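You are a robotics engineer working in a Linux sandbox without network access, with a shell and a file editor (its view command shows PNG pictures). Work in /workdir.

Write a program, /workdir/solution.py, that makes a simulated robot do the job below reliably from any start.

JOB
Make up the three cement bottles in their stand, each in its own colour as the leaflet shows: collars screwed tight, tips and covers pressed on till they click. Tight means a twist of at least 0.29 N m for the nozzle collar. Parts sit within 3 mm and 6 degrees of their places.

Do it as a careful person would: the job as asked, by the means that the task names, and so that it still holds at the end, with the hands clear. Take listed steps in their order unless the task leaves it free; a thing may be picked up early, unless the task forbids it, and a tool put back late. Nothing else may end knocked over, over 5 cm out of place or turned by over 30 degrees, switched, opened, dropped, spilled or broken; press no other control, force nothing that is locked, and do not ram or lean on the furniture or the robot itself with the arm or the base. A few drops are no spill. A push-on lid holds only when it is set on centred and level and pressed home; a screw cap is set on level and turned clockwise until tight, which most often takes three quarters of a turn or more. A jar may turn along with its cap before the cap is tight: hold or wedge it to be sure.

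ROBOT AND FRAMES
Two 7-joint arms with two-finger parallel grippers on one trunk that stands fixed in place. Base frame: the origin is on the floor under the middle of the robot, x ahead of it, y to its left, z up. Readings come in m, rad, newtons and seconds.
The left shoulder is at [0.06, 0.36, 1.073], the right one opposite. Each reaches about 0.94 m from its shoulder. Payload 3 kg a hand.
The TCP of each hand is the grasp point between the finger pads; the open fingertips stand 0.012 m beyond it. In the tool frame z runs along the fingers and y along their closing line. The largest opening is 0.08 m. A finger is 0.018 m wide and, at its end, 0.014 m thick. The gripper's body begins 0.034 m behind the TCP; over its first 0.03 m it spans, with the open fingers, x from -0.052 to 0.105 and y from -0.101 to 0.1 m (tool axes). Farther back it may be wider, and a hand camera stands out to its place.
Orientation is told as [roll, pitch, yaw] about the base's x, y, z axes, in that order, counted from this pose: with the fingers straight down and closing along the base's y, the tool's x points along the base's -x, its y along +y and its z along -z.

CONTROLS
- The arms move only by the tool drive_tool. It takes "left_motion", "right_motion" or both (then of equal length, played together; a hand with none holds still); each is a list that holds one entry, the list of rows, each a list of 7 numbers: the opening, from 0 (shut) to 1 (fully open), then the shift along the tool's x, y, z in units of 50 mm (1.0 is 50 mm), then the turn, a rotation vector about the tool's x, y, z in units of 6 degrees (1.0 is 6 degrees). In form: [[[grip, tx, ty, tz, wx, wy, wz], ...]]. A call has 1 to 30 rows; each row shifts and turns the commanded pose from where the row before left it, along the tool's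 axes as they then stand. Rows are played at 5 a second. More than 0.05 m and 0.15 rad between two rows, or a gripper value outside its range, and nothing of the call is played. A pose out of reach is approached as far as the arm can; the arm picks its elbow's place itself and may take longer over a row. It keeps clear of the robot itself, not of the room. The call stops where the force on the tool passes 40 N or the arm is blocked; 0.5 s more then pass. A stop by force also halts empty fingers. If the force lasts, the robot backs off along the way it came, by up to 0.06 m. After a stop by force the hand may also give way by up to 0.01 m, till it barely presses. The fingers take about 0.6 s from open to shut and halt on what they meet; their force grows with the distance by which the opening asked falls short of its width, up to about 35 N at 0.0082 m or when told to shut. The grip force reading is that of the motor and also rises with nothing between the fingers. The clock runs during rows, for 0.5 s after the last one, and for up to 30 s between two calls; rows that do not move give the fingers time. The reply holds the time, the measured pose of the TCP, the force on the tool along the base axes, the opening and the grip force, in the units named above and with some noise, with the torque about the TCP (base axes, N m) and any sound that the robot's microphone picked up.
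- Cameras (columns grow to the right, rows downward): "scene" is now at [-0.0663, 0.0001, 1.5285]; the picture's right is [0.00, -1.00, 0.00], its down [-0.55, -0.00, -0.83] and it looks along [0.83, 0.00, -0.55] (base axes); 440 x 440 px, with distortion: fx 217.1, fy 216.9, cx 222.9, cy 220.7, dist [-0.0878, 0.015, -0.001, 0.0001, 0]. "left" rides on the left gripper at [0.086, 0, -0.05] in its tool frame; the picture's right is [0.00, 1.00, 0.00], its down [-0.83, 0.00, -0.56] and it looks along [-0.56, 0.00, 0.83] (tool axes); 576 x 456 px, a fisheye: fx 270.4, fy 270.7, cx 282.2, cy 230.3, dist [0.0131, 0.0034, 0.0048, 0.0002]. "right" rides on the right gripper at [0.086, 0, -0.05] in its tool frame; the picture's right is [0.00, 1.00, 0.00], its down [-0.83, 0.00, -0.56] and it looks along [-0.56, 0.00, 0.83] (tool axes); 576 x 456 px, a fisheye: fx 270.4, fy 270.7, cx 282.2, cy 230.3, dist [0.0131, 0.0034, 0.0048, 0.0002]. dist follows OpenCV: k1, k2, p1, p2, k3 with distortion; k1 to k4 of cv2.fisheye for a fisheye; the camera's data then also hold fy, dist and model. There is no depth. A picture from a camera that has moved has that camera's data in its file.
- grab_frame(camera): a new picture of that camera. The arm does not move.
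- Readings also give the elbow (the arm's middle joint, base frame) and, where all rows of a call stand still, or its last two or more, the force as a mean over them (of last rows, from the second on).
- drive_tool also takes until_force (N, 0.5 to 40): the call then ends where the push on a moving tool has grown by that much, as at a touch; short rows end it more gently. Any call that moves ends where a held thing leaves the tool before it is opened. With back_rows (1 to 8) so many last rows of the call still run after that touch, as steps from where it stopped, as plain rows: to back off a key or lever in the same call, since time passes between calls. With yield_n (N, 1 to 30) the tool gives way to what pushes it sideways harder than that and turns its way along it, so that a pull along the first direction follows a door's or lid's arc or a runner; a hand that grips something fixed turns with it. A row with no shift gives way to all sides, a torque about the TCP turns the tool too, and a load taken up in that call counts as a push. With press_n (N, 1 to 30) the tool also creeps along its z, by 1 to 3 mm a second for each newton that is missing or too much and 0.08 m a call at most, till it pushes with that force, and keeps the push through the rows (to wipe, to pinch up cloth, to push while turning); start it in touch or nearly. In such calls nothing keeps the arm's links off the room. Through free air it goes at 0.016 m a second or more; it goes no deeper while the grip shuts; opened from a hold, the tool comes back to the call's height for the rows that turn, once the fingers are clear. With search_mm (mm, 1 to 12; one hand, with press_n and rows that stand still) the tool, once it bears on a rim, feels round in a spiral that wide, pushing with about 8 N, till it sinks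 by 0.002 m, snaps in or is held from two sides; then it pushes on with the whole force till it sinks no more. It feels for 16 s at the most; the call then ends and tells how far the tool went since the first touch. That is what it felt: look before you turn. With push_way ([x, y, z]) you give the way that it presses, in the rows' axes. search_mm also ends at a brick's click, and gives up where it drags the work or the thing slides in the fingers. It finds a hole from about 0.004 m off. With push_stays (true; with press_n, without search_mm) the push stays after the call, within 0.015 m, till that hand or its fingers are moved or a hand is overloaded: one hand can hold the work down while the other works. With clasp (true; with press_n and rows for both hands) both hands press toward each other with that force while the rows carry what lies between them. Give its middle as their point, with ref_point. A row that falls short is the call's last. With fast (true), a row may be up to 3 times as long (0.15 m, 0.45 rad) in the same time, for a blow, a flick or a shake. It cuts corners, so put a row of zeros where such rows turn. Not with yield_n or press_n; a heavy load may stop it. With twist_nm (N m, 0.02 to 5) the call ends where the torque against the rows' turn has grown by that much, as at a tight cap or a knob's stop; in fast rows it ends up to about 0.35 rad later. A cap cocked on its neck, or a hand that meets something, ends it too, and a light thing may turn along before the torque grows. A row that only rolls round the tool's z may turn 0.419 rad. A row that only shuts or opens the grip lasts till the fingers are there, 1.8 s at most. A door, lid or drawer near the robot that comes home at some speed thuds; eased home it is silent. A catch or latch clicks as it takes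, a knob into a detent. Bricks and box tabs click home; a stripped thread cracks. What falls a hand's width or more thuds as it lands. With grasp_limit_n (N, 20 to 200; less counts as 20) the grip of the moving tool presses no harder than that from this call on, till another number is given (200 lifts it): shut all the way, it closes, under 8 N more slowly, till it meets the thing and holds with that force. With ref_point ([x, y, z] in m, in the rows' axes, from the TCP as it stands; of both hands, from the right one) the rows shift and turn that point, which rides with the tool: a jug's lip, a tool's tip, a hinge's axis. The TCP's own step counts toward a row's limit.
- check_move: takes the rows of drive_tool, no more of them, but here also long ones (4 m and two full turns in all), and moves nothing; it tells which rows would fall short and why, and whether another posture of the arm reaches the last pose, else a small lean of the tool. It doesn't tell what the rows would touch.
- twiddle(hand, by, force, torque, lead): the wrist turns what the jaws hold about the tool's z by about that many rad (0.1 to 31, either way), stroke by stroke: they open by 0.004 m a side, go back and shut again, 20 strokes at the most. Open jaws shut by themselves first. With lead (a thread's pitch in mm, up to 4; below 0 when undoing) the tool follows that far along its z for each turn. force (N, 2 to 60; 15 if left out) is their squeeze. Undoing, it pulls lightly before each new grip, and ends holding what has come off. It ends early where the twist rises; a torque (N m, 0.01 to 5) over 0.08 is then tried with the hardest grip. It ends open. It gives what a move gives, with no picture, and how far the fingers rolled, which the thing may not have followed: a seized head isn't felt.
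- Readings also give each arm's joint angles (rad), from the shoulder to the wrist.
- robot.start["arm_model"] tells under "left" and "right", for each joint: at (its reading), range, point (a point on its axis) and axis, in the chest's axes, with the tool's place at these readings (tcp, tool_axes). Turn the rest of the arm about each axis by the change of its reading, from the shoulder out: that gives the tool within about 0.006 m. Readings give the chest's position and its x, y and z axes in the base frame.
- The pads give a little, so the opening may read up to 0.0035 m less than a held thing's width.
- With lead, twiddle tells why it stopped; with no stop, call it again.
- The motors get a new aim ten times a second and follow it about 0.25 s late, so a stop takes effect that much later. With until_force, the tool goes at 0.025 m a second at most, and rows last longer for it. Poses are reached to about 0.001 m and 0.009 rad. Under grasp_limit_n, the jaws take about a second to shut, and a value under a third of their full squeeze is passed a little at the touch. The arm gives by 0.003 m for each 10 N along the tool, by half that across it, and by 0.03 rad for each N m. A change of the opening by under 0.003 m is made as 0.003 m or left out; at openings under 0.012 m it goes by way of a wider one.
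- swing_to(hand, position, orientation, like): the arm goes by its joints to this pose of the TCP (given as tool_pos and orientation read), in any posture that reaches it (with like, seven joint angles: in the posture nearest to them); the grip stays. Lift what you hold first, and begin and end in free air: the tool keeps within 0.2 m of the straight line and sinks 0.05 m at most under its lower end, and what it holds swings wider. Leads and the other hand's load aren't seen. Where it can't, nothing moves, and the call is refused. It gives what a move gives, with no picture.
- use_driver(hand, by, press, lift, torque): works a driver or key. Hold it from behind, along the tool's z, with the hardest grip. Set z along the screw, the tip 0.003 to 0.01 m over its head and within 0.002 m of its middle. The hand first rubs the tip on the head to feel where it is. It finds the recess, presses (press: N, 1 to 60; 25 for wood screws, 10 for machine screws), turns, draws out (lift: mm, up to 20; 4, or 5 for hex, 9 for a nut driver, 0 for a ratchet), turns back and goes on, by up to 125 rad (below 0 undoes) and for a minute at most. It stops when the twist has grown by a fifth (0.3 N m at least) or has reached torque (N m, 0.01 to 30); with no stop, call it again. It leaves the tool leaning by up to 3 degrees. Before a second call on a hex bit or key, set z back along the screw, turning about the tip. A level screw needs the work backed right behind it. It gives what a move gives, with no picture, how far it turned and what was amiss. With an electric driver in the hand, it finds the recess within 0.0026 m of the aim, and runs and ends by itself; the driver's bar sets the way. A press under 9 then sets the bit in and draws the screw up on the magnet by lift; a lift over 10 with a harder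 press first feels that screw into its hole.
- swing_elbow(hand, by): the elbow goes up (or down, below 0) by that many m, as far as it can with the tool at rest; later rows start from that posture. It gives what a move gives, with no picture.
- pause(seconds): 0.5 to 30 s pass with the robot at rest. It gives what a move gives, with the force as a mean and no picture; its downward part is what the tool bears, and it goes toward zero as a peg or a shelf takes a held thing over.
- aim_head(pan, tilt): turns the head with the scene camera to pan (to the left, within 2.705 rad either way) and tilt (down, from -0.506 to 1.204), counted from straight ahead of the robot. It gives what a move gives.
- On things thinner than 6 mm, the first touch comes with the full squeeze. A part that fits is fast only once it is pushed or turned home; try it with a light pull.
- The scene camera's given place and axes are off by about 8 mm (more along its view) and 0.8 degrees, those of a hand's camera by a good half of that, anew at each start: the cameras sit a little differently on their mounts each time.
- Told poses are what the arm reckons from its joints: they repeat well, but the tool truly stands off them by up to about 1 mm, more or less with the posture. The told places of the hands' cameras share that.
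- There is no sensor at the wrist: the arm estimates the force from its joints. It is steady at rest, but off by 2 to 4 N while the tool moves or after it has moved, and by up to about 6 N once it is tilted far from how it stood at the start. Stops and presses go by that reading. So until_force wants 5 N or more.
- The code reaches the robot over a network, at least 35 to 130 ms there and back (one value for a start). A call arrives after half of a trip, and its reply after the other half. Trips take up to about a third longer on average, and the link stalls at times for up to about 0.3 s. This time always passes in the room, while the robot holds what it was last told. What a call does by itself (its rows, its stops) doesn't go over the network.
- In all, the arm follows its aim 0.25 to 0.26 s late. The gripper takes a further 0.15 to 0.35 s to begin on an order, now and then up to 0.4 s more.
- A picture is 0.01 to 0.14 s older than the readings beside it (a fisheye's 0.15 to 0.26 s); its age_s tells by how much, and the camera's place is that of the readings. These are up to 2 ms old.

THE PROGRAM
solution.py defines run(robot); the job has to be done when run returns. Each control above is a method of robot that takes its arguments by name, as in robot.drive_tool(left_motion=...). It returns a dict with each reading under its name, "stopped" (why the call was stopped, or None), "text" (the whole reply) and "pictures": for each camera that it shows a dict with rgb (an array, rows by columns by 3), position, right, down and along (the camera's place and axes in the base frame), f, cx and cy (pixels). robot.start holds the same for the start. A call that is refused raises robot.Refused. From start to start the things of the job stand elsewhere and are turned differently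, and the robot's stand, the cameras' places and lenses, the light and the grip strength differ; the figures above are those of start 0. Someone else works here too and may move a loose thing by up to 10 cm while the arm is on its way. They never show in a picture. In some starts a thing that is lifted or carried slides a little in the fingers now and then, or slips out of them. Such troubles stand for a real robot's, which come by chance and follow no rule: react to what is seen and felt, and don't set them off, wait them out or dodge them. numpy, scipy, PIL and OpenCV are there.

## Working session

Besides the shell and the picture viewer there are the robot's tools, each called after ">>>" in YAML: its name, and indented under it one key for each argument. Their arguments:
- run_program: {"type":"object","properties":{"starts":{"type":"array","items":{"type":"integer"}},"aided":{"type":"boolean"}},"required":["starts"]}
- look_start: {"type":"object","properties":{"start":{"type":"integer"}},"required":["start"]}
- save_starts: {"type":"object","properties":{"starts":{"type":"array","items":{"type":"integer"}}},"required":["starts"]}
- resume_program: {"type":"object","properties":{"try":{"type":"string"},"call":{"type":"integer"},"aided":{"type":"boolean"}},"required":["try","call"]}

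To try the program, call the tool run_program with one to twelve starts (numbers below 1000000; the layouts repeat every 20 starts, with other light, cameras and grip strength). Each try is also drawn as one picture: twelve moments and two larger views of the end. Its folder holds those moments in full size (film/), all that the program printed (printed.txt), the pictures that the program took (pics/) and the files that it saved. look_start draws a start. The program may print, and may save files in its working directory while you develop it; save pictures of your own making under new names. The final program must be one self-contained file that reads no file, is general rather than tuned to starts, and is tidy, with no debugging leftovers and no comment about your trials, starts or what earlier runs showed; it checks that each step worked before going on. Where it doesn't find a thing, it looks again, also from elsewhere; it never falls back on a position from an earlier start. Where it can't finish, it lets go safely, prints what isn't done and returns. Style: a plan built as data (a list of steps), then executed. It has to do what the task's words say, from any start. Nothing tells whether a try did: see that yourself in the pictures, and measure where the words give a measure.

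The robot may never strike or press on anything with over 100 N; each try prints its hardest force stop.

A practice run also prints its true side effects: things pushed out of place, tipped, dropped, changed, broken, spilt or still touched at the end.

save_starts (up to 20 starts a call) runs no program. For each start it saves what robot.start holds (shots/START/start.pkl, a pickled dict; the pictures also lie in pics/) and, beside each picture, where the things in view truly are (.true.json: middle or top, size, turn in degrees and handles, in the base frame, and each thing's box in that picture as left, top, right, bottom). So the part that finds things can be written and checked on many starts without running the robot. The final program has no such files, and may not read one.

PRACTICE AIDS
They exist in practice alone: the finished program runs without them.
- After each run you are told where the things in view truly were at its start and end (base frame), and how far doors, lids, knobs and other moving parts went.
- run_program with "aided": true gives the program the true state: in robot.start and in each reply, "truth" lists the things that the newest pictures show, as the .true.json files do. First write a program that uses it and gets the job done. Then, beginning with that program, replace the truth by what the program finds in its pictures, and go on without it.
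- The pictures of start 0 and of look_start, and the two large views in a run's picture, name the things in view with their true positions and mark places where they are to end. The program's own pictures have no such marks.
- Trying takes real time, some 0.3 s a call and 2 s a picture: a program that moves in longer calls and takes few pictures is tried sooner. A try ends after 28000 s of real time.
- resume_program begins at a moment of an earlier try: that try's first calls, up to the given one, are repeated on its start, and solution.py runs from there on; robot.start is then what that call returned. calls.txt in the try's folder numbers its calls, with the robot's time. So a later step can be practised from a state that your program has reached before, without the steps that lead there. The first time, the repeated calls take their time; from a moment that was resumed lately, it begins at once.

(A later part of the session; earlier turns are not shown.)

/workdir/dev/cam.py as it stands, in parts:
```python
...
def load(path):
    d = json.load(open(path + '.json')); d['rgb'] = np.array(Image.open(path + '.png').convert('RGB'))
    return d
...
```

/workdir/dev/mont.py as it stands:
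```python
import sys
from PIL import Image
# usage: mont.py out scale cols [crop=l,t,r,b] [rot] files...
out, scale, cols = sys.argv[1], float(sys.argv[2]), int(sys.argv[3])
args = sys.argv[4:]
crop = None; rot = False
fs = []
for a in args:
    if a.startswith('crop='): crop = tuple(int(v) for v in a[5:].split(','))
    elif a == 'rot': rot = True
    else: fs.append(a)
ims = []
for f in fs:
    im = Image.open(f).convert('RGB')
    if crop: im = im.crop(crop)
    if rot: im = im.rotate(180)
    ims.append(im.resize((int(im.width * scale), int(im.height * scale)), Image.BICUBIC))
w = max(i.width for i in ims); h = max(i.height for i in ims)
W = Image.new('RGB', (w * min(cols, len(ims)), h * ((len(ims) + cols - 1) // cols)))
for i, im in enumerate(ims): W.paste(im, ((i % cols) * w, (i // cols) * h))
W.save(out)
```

View /tmp/m.png

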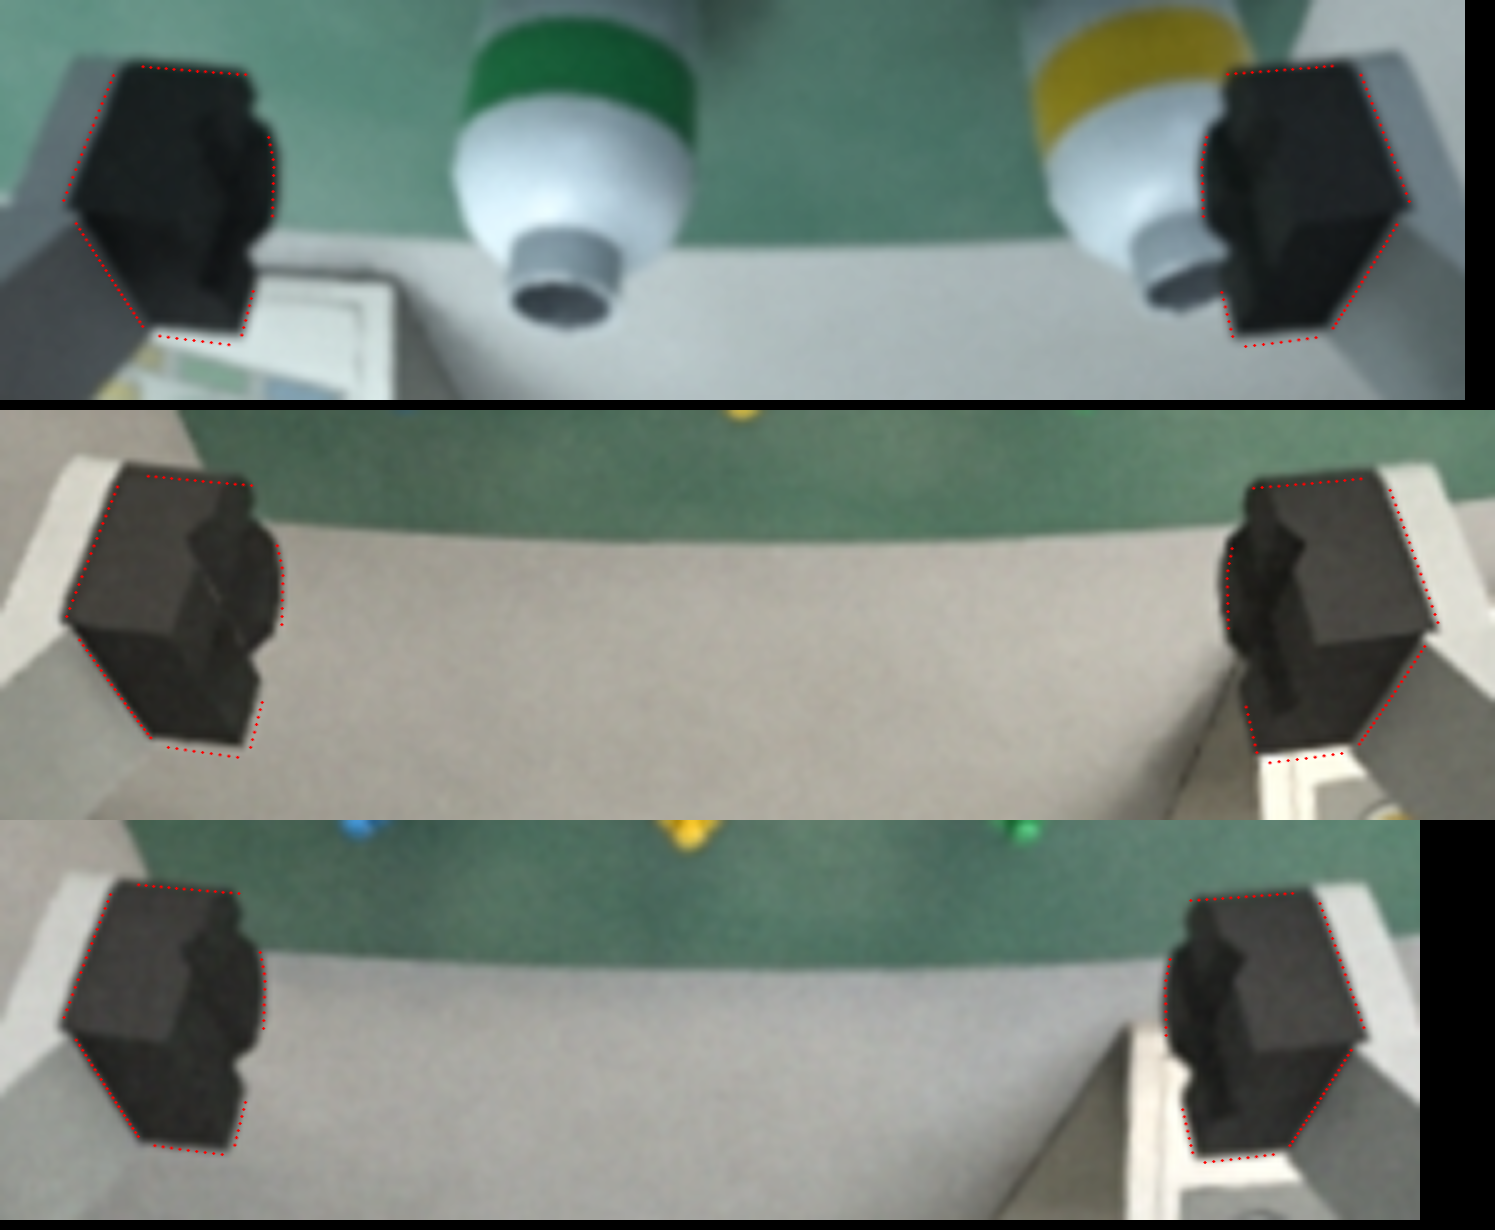

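```bash
cd /workdir; ls; ls src dev; cat src/a_head.py; cat src/b_vision.py
```

```text
dev
pics
runs
shots
solution.py
src
start0
dev:
ba.pkl
ba.py
cam.py
kin.py
lib0.py
lib1.py
lib2.py
mont.py
pad1.py
vt.py

src:
a_head.py
b_vision.py
import cv2
import numpy as np
from scipy.spatial.transform import Rotation

MM = 0.001
UP = np.array([0.0, 0.0, 1.0])
FINGERS_DOWN = np.diag([-1.0, 1.0, -1.0])


def turn(vector):
    return Rotation.from_rotvec(vector).as_matrix()


def turn_of(matrix):
    return Rotation.from_matrix(matrix).as_rotvec()


def unit(vectors):
    return vectors / (np.linalg.norm(vectors, axis=-1, keepdims=True) + 1e-12)


# ---------------------------------------------------------------- shapes

COLOURS = {'blue': (-0.92, 0.46), 'green': (-0.97, -0.47), 'yellow': (0.16, -1.25)}  # log(R/G), log(B/G)


def along(corners, spacing):
    """Points spread over a chain of straight lines, and the lines' directions there."""
    points, ways = [], []
    for a, b in zip(corners[:-1], corners[1:]):
        count = max(1, int(np.linalg.norm(b - a) / spacing))
        points.append(a + (b - a) * ((np.arange(count) + 0.5) / count)[:, None])
        ways.append(np.tile(unit(b - a), (count, 1)))
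    return np.vstack(points), np.vstack(ways)


def circle(radius, height, spacing):
    """Points round a level circle, and the outward directions there."""
    count = int(2 * np.pi * radius / spacing) + 1
    angle = np.arange(count) * 2 * np.pi / count
    outward = np.c_[np.cos(angle), np.sin(angle), np.zeros(count)]
    return outward * radius + height * UP, outward


def across(points, ways, outward, eye):
    """Directions that cross an edge squarely as the eye sees it, pointing outward."""
    normals = unit(np.cross(ways, points - eye))
    return normals * np.where(np.sum(normals * outward, 1) < 0, -1.0, 1.0)[:, None]


class Lathe:
    """A round part: (height, radius) pairs in mm from its foot up, and the heights that are coloured."""

    def __init__(self, profile, band=None):
        self.heights, self.radii = np.array(profile, float).T * MM
        self.height, self.radius = self.heights[-1], self.radii.max()
        self.band = None if band is None else np.array(band) * MM
        self.spacing = self.radius / 10

    def holds(self, points, margin):
        height = points[..., 2]
        within = np.hypot(points[..., 0], points[..., 1]) < np.interp(height, self.heights, self.radii) + margin
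        return within & (height > -margin) & (height < self.height + margin)

    def outline(self, eye):
        """Edge points as seen from the eye, the directions across them, and which bound the colour."""
        far, bearing = np.hypot(*eye[:2]), np.arctan2(eye[1], eye[0])
        pieces = []
        for height, radius in zip(self.heights, self.radii):
            points, outward = circle(radius, height, self.spacing)
            pieces.append((points, np.cross(UP, outward), outward))
        for h0, h1, r0, r1 in zip(self.heights[:-1], self.heights[1:], self.radii[:-1], self.radii[1:]):
            cosine = (r0 + (r1 - r0) / (h1 - h0) * (eye[2] - h0)) / far
            for angle in bearing + np.array([-1, 1]) * np.arccos(cosine) if abs(cosine) < 1 else ():
                outward = np.array([np.cos(angle), np.sin(angle), 0.0])
                points, ways = along([outward * r0 + h0 * UP, outward * r1 + h1 * UP], self.spacing)
                pieces.append((points, ways, np.tile(outward, (len(points), 1))))
        points, ways, outward = (np.vstack(column) for column in zip(*pieces))
        normals = across(points, ways, outward, eye)
        depths = np.linspace(-1, 1, 161)[:, None] ** 3 * np.hypot(self.height, 2 * self.radius)
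        sights = depths * unit(points - eye)[:, None]
        hit = [self.holds((points + side * normals * 0.15 * MM)[:, None] + sights, 0).any(1) for side in (1, -1)]
        keep = hit[0] != hit[1]
        points, normals = points[keep], np.where(hit[0][:, None], -normals, normals)[keep]
        if self.band is None:
            return points, normals, np.ones(len(points), bool)
        coloured = (points[:, 2] > self.band[0]) & (points[:, 2] < self.band[1])
        for height, side in zip(self.band, (-UP, UP)):
            ring, outward = circle(self.radius, height, self.spacing)
            front = np.sum(unit(eye - ring) * outward, 1) > 0.2
            points = np.vstack([points, ring[front]])
            normals = np.vstack([normals, across(ring, np.cross(UP, outward), side, eye)[front]])
            coloured = np.r_[coloured, np.ones(front.sum(), bool)]
        return points, normals, coloured


class StandShape:
    """The stand, with its origin in the middle of its top, x to the back and y along the pockets."""
    HALF = np.array([34.0, 112.0]) * MM
    HEIGHT, POCKET, PITCH, DEPTH = 28 * MM, 21.75 * MM, 75 * MM, 22 * MM

    def __init__(self, empty_pockets):
        self.empty_pockets = empty_pockets

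    def outline(self, eye):
        corners = np.c_[self.HALF * [(1, 1), (1, -1), (-1, -1), (-1, 1), (1, 1)], np.zeros(5)]
        points, ways = along(corners, 4 * MM)
        pieces = [(points, ways, np.cross(UP, ways))]
        for place in self.empty_pockets:
            rim, outward = circle(self.POCKET, 0.0, 2 * MM)
            pieces.append((rim + [0, place * self.PITCH, 0], np.cross(UP, outward), -outward))
        points, ways, outward = (np.vstack(column) for column in zip(*pieces))
        return points, across(points, ways, outward, eye), np.zeros(len(points), bool)


class PadShape:
    """The black pads of the open fingers as their own hand's camera sees them, in the tool frame."""
    CHAINS = ([(6, -1.0, 11.2), (6, 9.0, 11.2)], [(9, 9.1, 8.0), (9, 9.1, -5.0)], [(8, 8.2, -5.7), (-8, 8.2, -5.7)],
              [(-9, 7.5, -5.7), (-9, 0.5, -5.7)], [(-9, 0, -5.0), (-9, 0, 0.0)], [(-9, 0, 7.0), (-6, 0, 11.0), (-3, 0, 12.0)])

    def outline(self, eye):
        pieces = []
        for side in (-1, 1):
            flip, middle = np.array([1, side, 1]), np.array([0, 44, 3]) * MM
            for chain in self.CHAINS:
                points, ways = along((np.array(chain) + [0, 40, 0]) * MM * flip, 0.7 * MM)
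                pieces.append((points, across(points, ways, points - middle * flip, eye)))
        points, normals = (np.vstack(column) for column in zip(*pieces))
        return points, normals, np.ones(len(points), bool)


# ---------------------------------------------------------------- seeing

class View:
    """One picture of a hand's fisheye camera, and where it was taken from."""

    def __init__(self, picture, origin, axes):
        self.origin, self.axes = origin, axes
        self.focus = np.array([picture['f'], picture['fy']])
        self.centre = np.array([picture['cx'], picture['cy']])
        self.dist = np.array(picture['dist'])
        self.rgb = cv2.GaussianBlur(picture['rgb'].astype(np.float32), (0, 0), 0.6)
        logs = np.log(self.rgb + 6)
        chroma = logs[..., [0, 2]] - logs[..., 1:2]
        usable = chroma[::3, ::3][((self.rgb.min(2) > 40) & (self.rgb.max(2) < 245))[::3, ::3]]
        white = np.array([0.02, -0.07])
        for spread in (0.22, 0.15, 0.12):
            white = np.median(usable[np.linalg.norm(usable - white, axis=1) < spread], 0)
        self.paint = {}
        for name, tint in COLOURS.items():
            share = (chroma - white) @ tint / np.dot(tint, tint)
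            stray = np.abs((chroma - white) @ [tint[1], -tint[0]]) / np.dot(tint, tint)
            self.paint[name] = (np.clip(4 * share - 1.7, 0, 1) * np.clip(3 - 6 * stray / share.clip(0.1), 0, 1)).astype(np.float32)
        self.paint['black'] = np.clip(2.5 - self.rgb.mean(2) / 40, 0, 1)

    def stretch(self, angle):
        return 1 + sum(k * angle ** (2 * n + 2) for n, k in enumerate(self.dist))

    def project(self, points):
        local = (points - self.origin) @ self.axes
        aside = np.hypot(local[..., 0], local[..., 1]) + 1e-12
        angle = np.arctan2(aside, local[..., 2])
        return self.centre + self.focus * local[..., :2] * (angle * self.stretch(angle) / aside)[..., None]

    def ray(self, pixel):
        offset = (pixel - self.centre) / self.focus
        angle = bent = np.linalg.norm(offset) + 1e-12
        for _ in range(5):
            angle = bent / self.stretch(angle)
        return self.axes @ np.r_[np.sin(angle) * offset / bent, np.cos(angle)]

    def at_height(self, pixel, height):
        ray = self.ray(pixel)
        return self.origin + ray * (height - self.origin[2]) / min(ray[2], -1e-3)

    @staticmethod
    def sample(image, pixels):
        return cv2.remap(image, pixels.astype(np.float32), None, cv2.INTER_LINEAR, borderMode=cv2.BORDER_REPLICATE)

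    def lines(self, points, normals):
        """Pixels of edge points, the directions across them in the picture, and metres per pixel that way."""
        pixels = self.project(points)
        step = (self.project(points + normals * 0.1 * MM) - pixels) / (0.1 * MM)
        return pixels, unit(step), 1 / np.linalg.norm(step, axis=1)

    def rough_offsets(self, points, normals, coloured, colour, reach):
        """How far each edge point is off along its normal when the outline slides as a whole, in m."""
        pixels, ways, scale = self.lines(points, normals)
        limit = int(np.clip(reach / np.median(scale), 2, 40))
        shifts = np.mgrid[-limit:limit + 1, -limit:limit + 1].reshape(2, -1).T
        spots, step = pixels[:, None] + shifts, 1.5 * ways[:, None]
        change = self.sample(self.rgb, spots - step) - self.sample(self.rgb, spots + step)
        score = np.minimum(np.linalg.norm(change, axis=2) / 80, 0.5)
        if coloured.any():
            paint = self.paint[colour]
            score[coloured] = (self.sample(paint, spots - step) - self.sample(paint, spots + step))[coloured]
        best = shifts[np.argmax(score.mean(0) - 0.03 * np.sum(shifts ** 2, 1) / limit ** 2)]
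        return ways @ best * scale, scale, np.ones(len(points))

    def edge_offsets(self, points, normals, coloured, colour, reach):
        """How far the nearest fitting edge lies from each point along its normal, in m, and how clear it is."""
        pixels, ways, scale = self.lines(points, normals)
        steps = np.arange(-reach - 1.5, reach + 1.6, 0.5)
        spots = pixels[:, None] + steps[:, None] * ways[:, None]
        sideways = (ways @ [[0, 1], [-1, 0]])[:, None]
        tones = sum(self.sample(self.rgb, spots + side * sideways) for side in (-1, 0, 1)) / 3
        slope = np.linalg.norm(tones[:, 2:] - tones[:, :-2], axis=2)[:, 1:-1]
        score = slope[:, 1:-1] * (slope[:, 1:-1] >= np.maximum(slope[:, 2:], slope[:, :-2]))
        if coloured.any():
            paint = self.sample(self.paint[colour], spots)
            score[coloured] *= np.clip(2 * (paint[:, :-6] - paint[:, 6:]), 0, 1)[coloured]
        best = np.argmax(np.sqrt(score) * (1 - 0.6 * (steps[3:-3] / reach) ** 2), axis=1)
        rows = np.arange(len(points))
        before, peak, after = (slope[rows, best + k] for k in range(3))
        fine = np.clip((before - after) / (4 * np.minimum(before - 2 * peak + after, -1e-6)), -0.25, 0.25)
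        shown = (np.abs(pixels - self.centre) < np.array(self.rgb.shape[1::-1]) / 2 - 8).all(1)
        return (steps[3:-3][best] + fine) * scale, scale, np.clip(score[rows, best] / 6 - 0.4, 0, 1) * shown


def fit(views, shape, colour, place, axes, doubt, frame=np.eye(3), reach=10 * MM):
    """Move a shape till its outline lies on the edges in the views.

    doubt tells how far the given pose may be off: three shifts and three turns along the frame's axes.
    Returns the place, the axes and the share of the outline that lies on edges.
    """
    state, stiffness = np.zeros(7), np.diag(1 / np.r_[doubt, 0.4] ** 2)
    for search, tolerance in ((None, 1e3), (None, 1e3), (4, 2), (3, 1.2), (2, 0.8), (2, 0.6), (2, 0.6)):
        now, lean = place + frame @ state[:3], turn(frame @ state[3:6]) @ axes
        rows, misses, weights = [], [], []
        for view in views:
            points, normals, coloured = shape.outline((view.origin - now) @ lean)
            levers, normals = points @ lean.T, normals @ lean.T
            if search is None:
                offsets, scale, clear = view.rough_offsets(now + levers, normals, coloured, colour, reach)
            else:
                offsets, scale, clear = view.edge_offsets(now + levers, normals, coloured, colour, search)
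            slopes = np.c_[normals @ frame, np.cross(levers, normals) @ frame] / scale[:, None]
            rows.append(np.c_[slopes, np.ones(len(points))] * (np.arange(7) < (7 if search else 3)))
            misses.append(offsets / scale - state[6])
            weights.append(clear)
        rows, misses, weights = np.vstack(rows), np.concatenate(misses), np.concatenate(weights)
        step = np.zeros(7)
        for _ in range(4):
            trust = weights / (1 + ((misses - rows @ step) / tolerance) ** 2) ** 2
            step = np.linalg.solve(rows.T * trust @ rows + stiffness, rows.T * trust @ misses - stiffness @ state)
        state += step
        reach = 2 * MM
    matched = np.mean((np.abs(misses - rows @ step) < 0.8) & (weights > 0.3))
    return place + frame @ state[:3], turn(frame @ state[3:6]) @ axes, matched
```

```bash
cd /workdir; cat dev/lib2.py; cat dev/vt.py; cat dev/kin.py
```

```text
import numpy as np
np.set_printoptions(suppress=True, precision=4, linewidth=200)
from scipy.spatial.transform import Rotation as Rot
R0 = np.diag([-1.0, 1.0, -1.0])
UP = np.array([0, 0, 1.0])
def rotv(v): return Rot.from_rotvec(v).as_matrix()
def rpy(r, p, y): return Rot.from_euler('xyz', [r, p, y]).as_matrix() @ R0
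def ori(yaw, tilt=0.0): return rpy(0, tilt, yaw)
D = np.radians
class Arm:
    def __init__(s, rig, side):
        s.g, s.r, s.h = rig, rig.r, side
        s.grip = 0.0 if s.read('gripper_force') > 10 else min(1.0, s.width / 0.08)
        s.anchor()
    def read(s, k): return s.g.last[s.h + '_' + k]
    @property
    def p(s): return np.array(s.read('tool_pos'))
    @property
    def R(s): return rpy(*s.read('orientation'))
    @property
    def F(s): return np.array(s.read('contact_force'))
    @property
    def T(s): return np.array(s.read('wrist_torque'))
    @property
    def q(s): return np.array(s.read('joint angles'))
    @property
    def width(s): return s.read('width')
    def anchor(s): s.ap, s.aR = s.p, s.R
    def path(s, p, R, step, turn):
        p0, Ra = s.ap, s.aR
        rel = Ra.T @ R
        roll = np.arctan2(rel[1, 0] - rel[0, 1], rel[0, 0] + rel[1, 1])
        swing = Rot.from_matrix(rel @ rotv([0, 0, -roll])).as_rotvec()
        sg = 1 if s.h == 'right' else -1
        roll = min((roll + 2 * np.pi * k for k in (-1, 0, 1)), key=lambda r: abs(s.q[6] + sg * r + 0.785))
        n = max(1, int(np.ceil(max(np.linalg.norm(p - p0) / step, np.hypot(np.linalg.norm(swing), roll) / turn))))
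        return [(p0 + (p - p0) * t, Ra @ rotv(swing * t) @ rotv([0, 0, roll * t])) for t in np.arange(1, n + 1) / n]
    def play(s, poses, **kw):
        for i in range(0, len(poses), 30):
            rows = []; first = s.ap
            for p, R in poses[i:i + 30]:
                shift = np.round(s.aR.T @ (p - s.ap), 4)
                turn = np.round(Rot.from_matrix(s.aR.T @ R).as_rotvec() / D(6), 2)
                rows.append([float(v) for v in (s.grip, *shift / 0.05, *turn)])
                s.ap, s.aR = s.ap + s.aR @ shift, s.aR @ rotv(turn * D(6))
            rep = s.g.note(s.r.drive_tool(**{s.h + '_motion': [rows]}, **kw))
            if rep['stopped']:
                s.anchor(); break
        return rep
    def go(s, p, R=None, step=0.04, turn=0.13, **kw):
        p = np.array(p, float); R = s.aR if R is None else R
        rep = s.play(s.path(p, R, step, turn), **kw)
        if not kw and (rep['stopped'] or np.linalg.norm(s.p - p) > 0.004): print('go', s.h, p.round(4), 'err', ((s.p - p) * 1000).round(1), (rep['stopped'] or '')[:90], 'F', s.F)
        return rep
    def roll(s, angle, per=0.4, **kw):
        n = int(np.ceil(abs(angle) / per))
        return s.play([(s.ap, s.aR @ rotv([0, 0, angle * (i + 1) / n])) for i in range(n)], **kw)
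    def by(s, d, **kw): return s.go(s.ap + np.array(d), **kw)
    def settle(s, p, R=None, tol=0.0003, n=4):
        p = np.array(p, float); R = s.aR if R is None else R
        s.go(p, R)
        for _ in range(n):
            e = p - s.p; w = Rot.from_matrix(R @ s.R.T).as_rotvec()
            if np.linalg.norm(e[:2]) < tol and abs(e[2]) < 2 * tol and np.linalg.norm(w) < 0.01: break
            s.play([(s.ap + 0.8 * e, rotv(0.8 * w) @ s.aR)])
        s.ap, s.aR = p, R
    def jaws(s, width, n=1, **kw):
        s.grip = width / 0.08
        return s.g.note(s.r.drive_tool(**{s.h + '_motion': [[[s.grip, 0, 0, 0, 0, 0, 0]] * n]}, **kw))
    def swing(s, p, R, like=None):
        e = Rot.from_matrix(R @ R0).as_euler('xyz')
        kw = {} if like is None else {'like': [float(v) for v in like]}
        rep = s.g.note(s.r.swing_to(hand=s.h, position=[float(v) for v in p], orientation=[float(v) for v in e], **kw))
        s.anchor(); return rep
    def tell(s, tag, p=None, r=0.03, pat='', cam=None):
        rep = s.g.last
        L = [l for l in rep['text'].split('\n') if not l.startswith(('left', 'right', 'chest', 'head', 'time_s'))]
        T = s.g.near(s.p if p is None else p, r, cam or s.h, pat) if r else []
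        print(tag, s.p, 'F', s.F, 'T', s.T, 'w', s.width, '|', '; '.join(f"{t['name'][:8]} {t['centre']} y{t['yaw']} t{t['tilt']}" for t in T), '>>' * bool(L), *[l[:100] for l in L])
        return T
class Rig:
    def __init__(s, robot):
        s.r = robot; s.last = robot.start
        if 'left_tool_pos' not in s.last: s.last = robot.pause(seconds=0.5)
        s.L, s.R = Arm(s, 'left'), Arm(s, 'right')
    def note(s, rep):
        if 'left_tool_pos' in rep: s.last = rep
        return rep
    def near(s, p, r=0.03, cam='right', pat=''):
        rep = s.r.grab_frame(camera=cam)
        return [t for t in rep['truth'] if np.linalg.norm(np.array(t['centre'])[:2] - np.array(p)[:2]) < r and 'board' not in t['name'] and pat in t['name']]
import pickle, numpy as np, cv2, time
from PIL import Image
np.set_printoptions(suppress=True, precision=2, linewidth=220)
exec(open('/workdir/src/a_head.py').read() + open('/workdir/src/b_vision.py').read())
BA = pickle.load(open('/workdir/dev/ba.pkl', 'rb'))
_a = np.arctan2(0.5617, 0.8273)
NOM = np.array([[0, -np.cos(_a), -np.sin(_a)], [1, 0, 0], [0, -np.sin(_a), np.cos(_a)]]); P0 = np.array([0.086, 0, -0.0504])
def ba_mount(s, h):
    x = BA[s, h]; return P0 + NOM @ x[:3], NOM @ turn(x[3:])
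def draw(view, shape, place, axes, zoom=4, pad=12, size=None):
    P, N, c = shape.outline((view.origin - place) @ axes)
    px = view.project(place + P @ axes.T)
    lo = np.maximum(px.min(0) - pad, 0).astype(int); hi = (px.max(0) + pad).astype(int)
    im = view.rgb[lo[1]:hi[1], lo[0]:hi[0]].astype(np.uint8)
    if im.size == 0: return np.zeros((10, 10, 3), np.uint8)
    if size: zoom = size / max(im.shape[:2])
    im = cv2.resize(im, None, fx=zoom, fy=zoom, interpolation=cv2.INTER_CUBIC)
    for (u, v), k in zip((px - lo + 0.5) * zoom - 0.5, c): cv2.circle(im, (int(u * 16), int(v * 16)), 14, (255, 0, 0) if k else (255, 0, 255), -1, cv2.LINE_AA, 4)
    return im
def sheet(ims, cols, out='/tmp/m.png'):
    w = max(i.shape[1] for i in ims); h = max(i.shape[0] for i in ims)
    W = np.zeros((h * ((len(ims) + cols - 1) // cols), w * cols, 3), np.uint8)
    for k, i in enumerate(ims): W[k // cols * h:k // cols * h + i.shape[0], k % cols * w:k % cols * w + i.shape[1]] = i
    Image.fromarray(W).save(out)
import numpy as np, pickle
from scipy.spatial.transform import Rotation as Rot
R0 = np.diag([-1.0, 1.0, -1.0])
def ori(yaw, tilt=0.0): return Rot.from_euler('xyz', [0, tilt, yaw]).as_matrix() @ R0
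class Chain:
    def __init__(s, start, h):
        m = start['arm_model'][h]
        C = np.array(start['chest axes']).T; o = np.array(start['chest position'])
        s.at = np.array(m['at']); s.lo, s.hi = np.array(m['range']).T
        s.pt = np.array(m['point']) @ C.T + o; s.ax = np.array(m['axis']) @ C.T
        s.ax /= np.linalg.norm(s.ax, axis=1)[:, None]
        s.tcp = C @ m['tcp'] + o; s.R = C @ np.array(m['tool_axes']).T
    def fk(s, q):
        R = np.eye(3); t = np.zeros(3); P = []; A = []
        for i in range(7):
            P.append(R @ s.pt[i] + t); A.append(R @ s.ax[i])
            Q = Rot.from_rotvec(s.ax[i] * (q[i] - s.at[i])).as_matrix()
            t = t + R @ (s.pt[i] - Q @ s.pt[i]); R = R @ Q
        return R @ s.tcp + t, R @ s.R, np.array(P), np.array(A)
    def jac(s, q):
        p, R, P, A = s.fk(q)
        return np.vstack([np.cross(A, p - P).T, A.T])
    def ik(s, p, R, q):
        q = np.array(q, float)
        for i in range(150):
            a, B, P, A = s.fk(q)
            e = np.r_[p - a, 0.3 * Rot.from_matrix(R @ B.T).as_rotvec()]
            if np.linalg.norm(e) < 1e-4: return q
            J = np.vstack([np.cross(A, a - P).T, 0.3 * A.T])
            d = J.T @ np.linalg.solve(J @ J.T + 1e-4 * np.eye(6), e)
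            q = np.clip(q + d * min(1, 0.3 / np.abs(d).max()), s.lo + 0.03, s.hi - 0.03)
        return None
```

```bash
cd /workdir; python3 dev/mont.py /tmp/m.png 1 3 shots/0/pics/000_scene.png shots/0/pics/000_left.png shots/0/pics/000_right.png; ls shots/0 shots/0/pics; cat dev/pad1.py | head -40; ls runs
```

```text
shots/0:
pics
start.pkl

shots/0/pics:
000_left.json
000_left.png
000_left.true.json
000_right.json
000_right.png
000_right.true.json
000_scene.json
000_scene.png
000_scene.true.json
import numpy as np, pickle, cv2
from scipy.spatial.transform import Rotation as Rot
from PIL import Image
BA = pickle.load(open('dev/ba.pkl', 'rb'))
a = np.arctan2(0.5617, 0.8273)
N = np.array([[0, -np.cos(a), -np.sin(a)], [1, 0, 0], [0, -np.sin(a), np.cos(a)]]); P0 = np.array([0.086, 0, -0.0504])
def proj(d, q):
    r = np.hypot(q[..., 0], q[..., 1]) + 1e-12; th = np.arctan2(r, q[..., 2]); k = d['dist']
    td = th * (1 + k[0] * th**2 + k[1] * th**4 + k[2] * th**6 + k[3] * th**8)
    return np.stack([d['cx'] + d['f'] * td * q[..., 0] / r, d['cy'] + d['fy'] * td * q[..., 1] / r], -1)
rows = []
for plane in ('x+', 'z-', 'yin'):
  row = []
  for w in (0.08, 0.04):
    acc = []
    for s in range(4):
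        V = pickle.load(open(f'runs/025_start{s}/cal.pkl', 'rb'))
        for h in ('left', 'right'):
            x = BA[s, h]; C = N @ Rot.from_rotvec(x[3:]).as_matrix(); c = P0 + N @ x[:3]
            for v in V:
                if v['hand'] != h or abs(v['w'] - w) > 0.005: continue
                for sg in (-1, 1):
                    u, t = np.meshgrid(np.arange(400) * 1e-4, np.arange(400) * 1e-4)
                    if plane == 'x+': P = np.stack([0.009 + 0 * u, sg * (w / 2 - 0.02 + u), 0.02 - t], -1)
                    if plane == 'z-': P = np.stack([0.02 - t, sg * (w / 2 - 0.02 + u), -0.004 + 0 * u], -1)
                    if plane == 'yin': P = np.stack([-0.02 + u, sg * (w / 2 + 0 * u), 0.02 - t], -1)
                    px = proj(v['pic'], (P - c) @ C).astype(np.float32)
                    g = cv2.remap(v['pic']['rgb'].mean(2).astype(np.float32), px[..., 0], px[..., 1], cv2.INTER_CUBIC)
                    acc.append(np.log(g.clip(5) ))
    m = np.mean(acc, 0); m = (m - m.min()) / (m.max() - m.min()) * 255
    im = np.dstack([m] * 3).astype(np.uint8).copy()
    for k in range(0, 400, 50): im[k, ::4] = (255, 0, 0); im[::4, k] = (255, 0, 0)
    row.append(im)
  rows.append(np.vstack(row))
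Image.fromarray(np.hstack(rows)).resize((1800, 1200), Image.BICUBIC).save('/tmp/m.png')
002_start0
003_start0
004_start0
005_start0
006_start0
007_start0
008_start0
009_start0
010_start1
011_start0
012_start1
013_start0
014_start0
015_start0
016_start0
017_start0
018_start0
019_start0
020_start0
021_start0
022_start0
023_start0
024_start0
025_start0
025_start1
025_start2
025_start3
```

View /tmp/m.png

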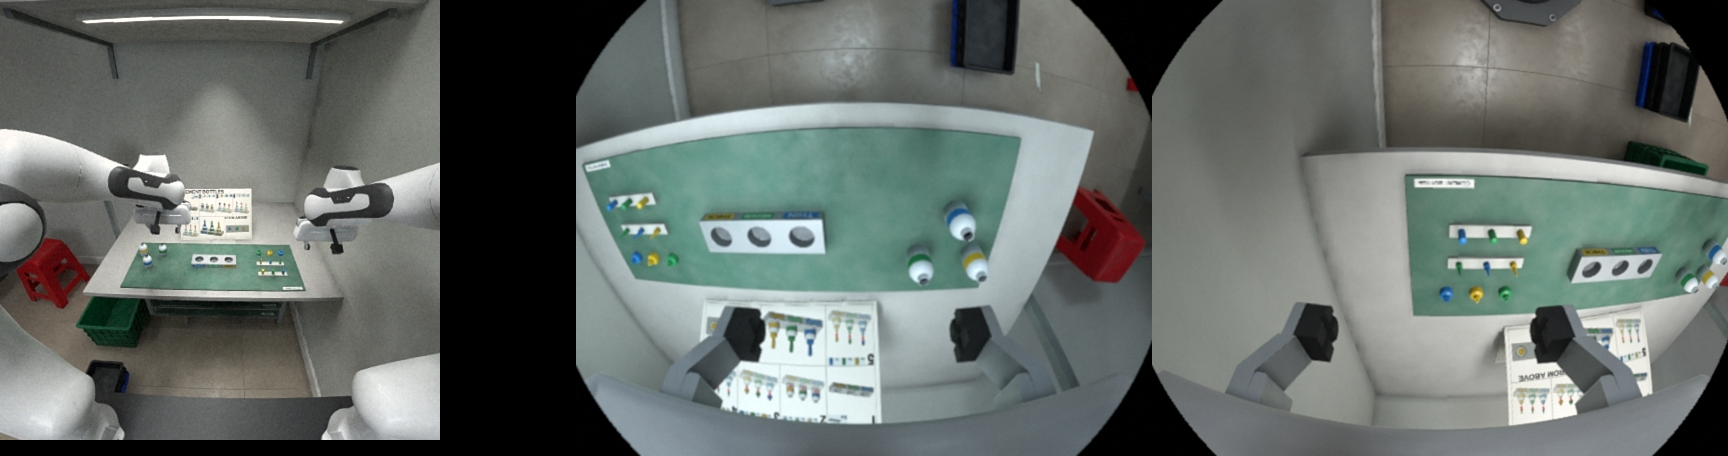

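```bash
cd /workdir; python3 - <<'E'
import json,glob,pickle
import numpy as np
for s in (0,1,5,13,19):
    T=json.load(open(f'shots/{s}/pics/000_scene.true.json'))
    T = T if isinstance(T,list) else T.get('things',T)
    print(s,[(t['name'][:14],t.get('centre',t.get('top'))) for t in T][:20])
    st=pickle.load(open(f'shots/{s}/start.pkl','rb'))
    print(st['left_tool_pos'],st['right_tool_pos'],st['left_orientation'],st['right_orientation'],st['chest position'], list(st.keys()))
E
```

```text
0 [('blue-banded bo', [0.72, 0.385, 0.766]), ('green-banded b', [0.81, 0.33, 0.766]), ('yellow-banded ', [0.81, 0.435, 0.766]), ('nozzle collar', [0.83, -0.305, 0.743]), ('dispensing tip', [0.75, -0.235, 0.752]), ('tip cover', [0.68, -0.285, 0.75]), ('nozzle collar', [0.83, -0.185, 0.743]), ('dispensing tip', [0.75, -0.285, 0.752]), ('tip cover', [0.68, -0.235, 0.75]), ('nozzle collar', [0.83, -0.245, 0.743]), ('dispensing tip', [0.75, -0.185, 0.752]), ('tip cover', [0.68, -0.185, 0.75]), ('bottle stand', [0.755, 0.055, 0.742]), ('cement bottle ', [0.75, 0.055, 0.73])]
[0.5901, 0.2249, 1.056] [0.5137, -0.3292, 1.0493] [0.0, 0.0, 0.0] [0.0, 0.0, 0.0] [0.0, -0.0001, 1.0729] ['stopped', 'text', 'time_s', 'left_tool_pos', 'left_orientation', 'left_contact_force', 'left_wrist_torque', 'left_width', 'left_gripper_force', 'left_joint angles', 'left_elbow', 'right_tool_pos', 'right_orientation', 'right_contact_force', 'right_wrist_torque', 'right_width', 'right_gripper_force', 'right_joint angles', 'right_elbow', 'chest position', 'chest axes', 'head pan, tilt', 'pictures', 'arm_model']
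1 [('blue-banded bo', [0.72, 0.385, 0.766]), ('green-banded b', [0.81, 0.33, 0.766]), ('yellow-banded ', [0.81, 0.435, 0.766]), ('nozzle collar', [0.83, -0.305, 0.743]), ('dispensing tip', [0.75, -0.235, 0.752]), ('tip cover', [0.68, -0.285, 0.75]), ('nozzle collar', [0.83, -0.185, 0.743]), ('dispensing tip', [0.75, -0.285, 0.752]), ('tip cover', [0.68, -0.235, 0.75]), ('nozzle collar', [0.83, -0.245, 0.743]), ('dispensing tip', [0.75, -0.185, 0.752]), ('tip cover', [0.68, -0.185, 0.75]), ('bottle stand', [0.755, 0.055, 0.742]), ('cement bottle ', [0.75, 0.055, 0.73])]
[0.6544, 0.1579, 1.0045] [0.5342, -0.2921, 1.0717] [0.0, 0.0, 0.0] [0.0, 0.0, 0.0] [0.0, -0.0, 1.073] ['stopped', 'text', 'time_s', 'left_tool_pos', 'left_orientation', 'left_contact_force', 'left_wrist_torque', 'left_width', 'left_gripper_force', 'left_joint angles', 'left_elbow', 'right_tool_pos', 'right_orientation', 'right_contact_force', 'right_wrist_torque', 'right_width', 'right_gripper_force', 'right_joint angles', 'right_elbow', 'chest position', 'chest axes', 'head pan, tilt', 'pictures', 'arm_model']
5 [('blue-banded bo', [0.72, 0.385, 0.766]), ('green-banded b', [0.81, 0.33, 0.766]), ('yellow-banded ', [0.81, 0.435, 0.766]), ('nozzle collar', [0.83, -0.305, 0.743]), ('dispensing tip', [0.75, -0.235, 0.752]), ('tip cover', [0.68, -0.285, 0.75]), ('nozzle collar', [0.83, -0.185, 0.743]), ('dispensing tip', [0.75, -0.285, 0.752]), ('tip cover', [0.68, -0.235, 0.75]), ('nozzle collar', [0.83, -0.245, 0.743]), ('dispensing tip', [0.75, -0.185, 0.752]), ('tip cover', [0.68, -0.185, 0.75]), ('bottle stand', [0.755, 0.055, 0.742]), ('cement bottle ', [0.75, 0.055, 0.73])]
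[0.5294, 0.1572, 1.0781] [0.561, -0.2864, 1.0071] [0.0, 0.0, -0.002] [0.0, 0.0, 0.0] [-0.0002, 0.0001, 1.0729] ['stopped', 'text', 'time_s', 'left_tool_pos', 'left_orientation', 'left_contact_force', 'left_wrist_torque', 'left_width', 'left_gripper_force', 'left_joint angles', 'left_elbow', 'right_tool_pos', 'right_orientation', 'right_contact_force', 'right_wrist_torque', 'right_width', 'right_gripper_force', 'right_joint angles', 'right_elbow', 'chest position', 'chest axes', 'head pan, tilt', 'pictures', 'arm_model']
13 [('blue-banded bo', [0.72, 0.385, 0.766]), ('green-banded b', [0.81, 0.33, 0.766]), ('yellow-banded ', [0.81, 0.435, 0.766]), ('nozzle collar', [0.83, -0.305, 0.743]), ('dispensing tip', [0.75, -0.235, 0.752]), ('tip cover', [0.68, -0.285, 0.75]), ('nozzle collar', [0.83, -0.185, 0.743]), ('dispensing tip', [0.75, -0.285, 0.752]), ('tip cover', [0.68, -0.235, 0.75]), ('nozzle collar', [0.83, -0.245, 0.743]), ('dispensing tip', [0.75, -0.185, 0.752]), ('tip cover', [0.68, -0.185, 0.75]), ('bottle stand', [0.755, 0.055, 0.742]), ('cement bottle ', [0.75, 0.055, 0.73])]
[0.511, 0.1764, 1.049] [0.5874, -0.2355, 0.9988] [-0.004, 0.002, 0.0] [0.0, 0.0, -0.002] [0.0, -0.0, 1.0729] ['stopped', 'text', 'time_s', 'left_tool_pos', 'left_orientation', 'left_contact_force', 'left_wrist_torque', 'left_width', 'left_gripper_force', 'left_joint angles', 'left_elbow', 'right_tool_pos', 'right_orientation', 'right_contact_force', 'right_wrist_torque', 'right_width', 'right_gripper_force', 'right_joint angles', 'right_elbow', 'chest position', 'chest axes', 'head pan, tilt', 'pictures', 'arm_model']
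19 [('blue-banded bo', [0.72, 0.385, 0.766]), ('green-banded b', [0.81, 0.33, 0.766]), ('yellow-banded ', [0.81, 0.435, 0.766]), ('nozzle collar', [0.83, -0.305, 0.743]), ('dispensing tip', [0.75, -0.235, 0.752]), ('tip cover', [0.68, -0.285, 0.75]), ('nozzle collar', [0.83, -0.185, 0.743]), ('dispensing tip', [0.75, -0.285, 0.752]), ('tip cover', [0.68, -0.235, 0.75]), ('nozzle collar', [0.83, -0.245, 0.743]), ('dispensing tip', [0.75, -0.185, 0.752]), ('tip cover', [0.68, -0.185, 0.75]), ('bottle stand', [0.755, 0.055, 0.742]), ('cement bottle ', [0.75, 0.055, 0.73])]
[0.559, 0.2205, 1.0226] [0.5009, -0.2658, 1.0622] [0.0, 0.0, -0.002] [0.0, 0.0, 0.0] [0.0001, 0.0001, 1.0729] ['stopped', 'text', 'time_s', 'left_tool_pos', 'left_orientation', 'left_contact_force', 'left_wrist_torque', 'left_width', 'left_gripper_force', 'left_joint angles', 'left_elbow', 'right_tool_pos', 'right_orientation', 'right_contact_force', 'right_wrist_torque', 'right_width', 'right_gripper_force', 'right_joint angles', 'right_elbow', 'chest position', 'chest axes', 'head pan, tilt', 'pictures', 'arm_model']
```

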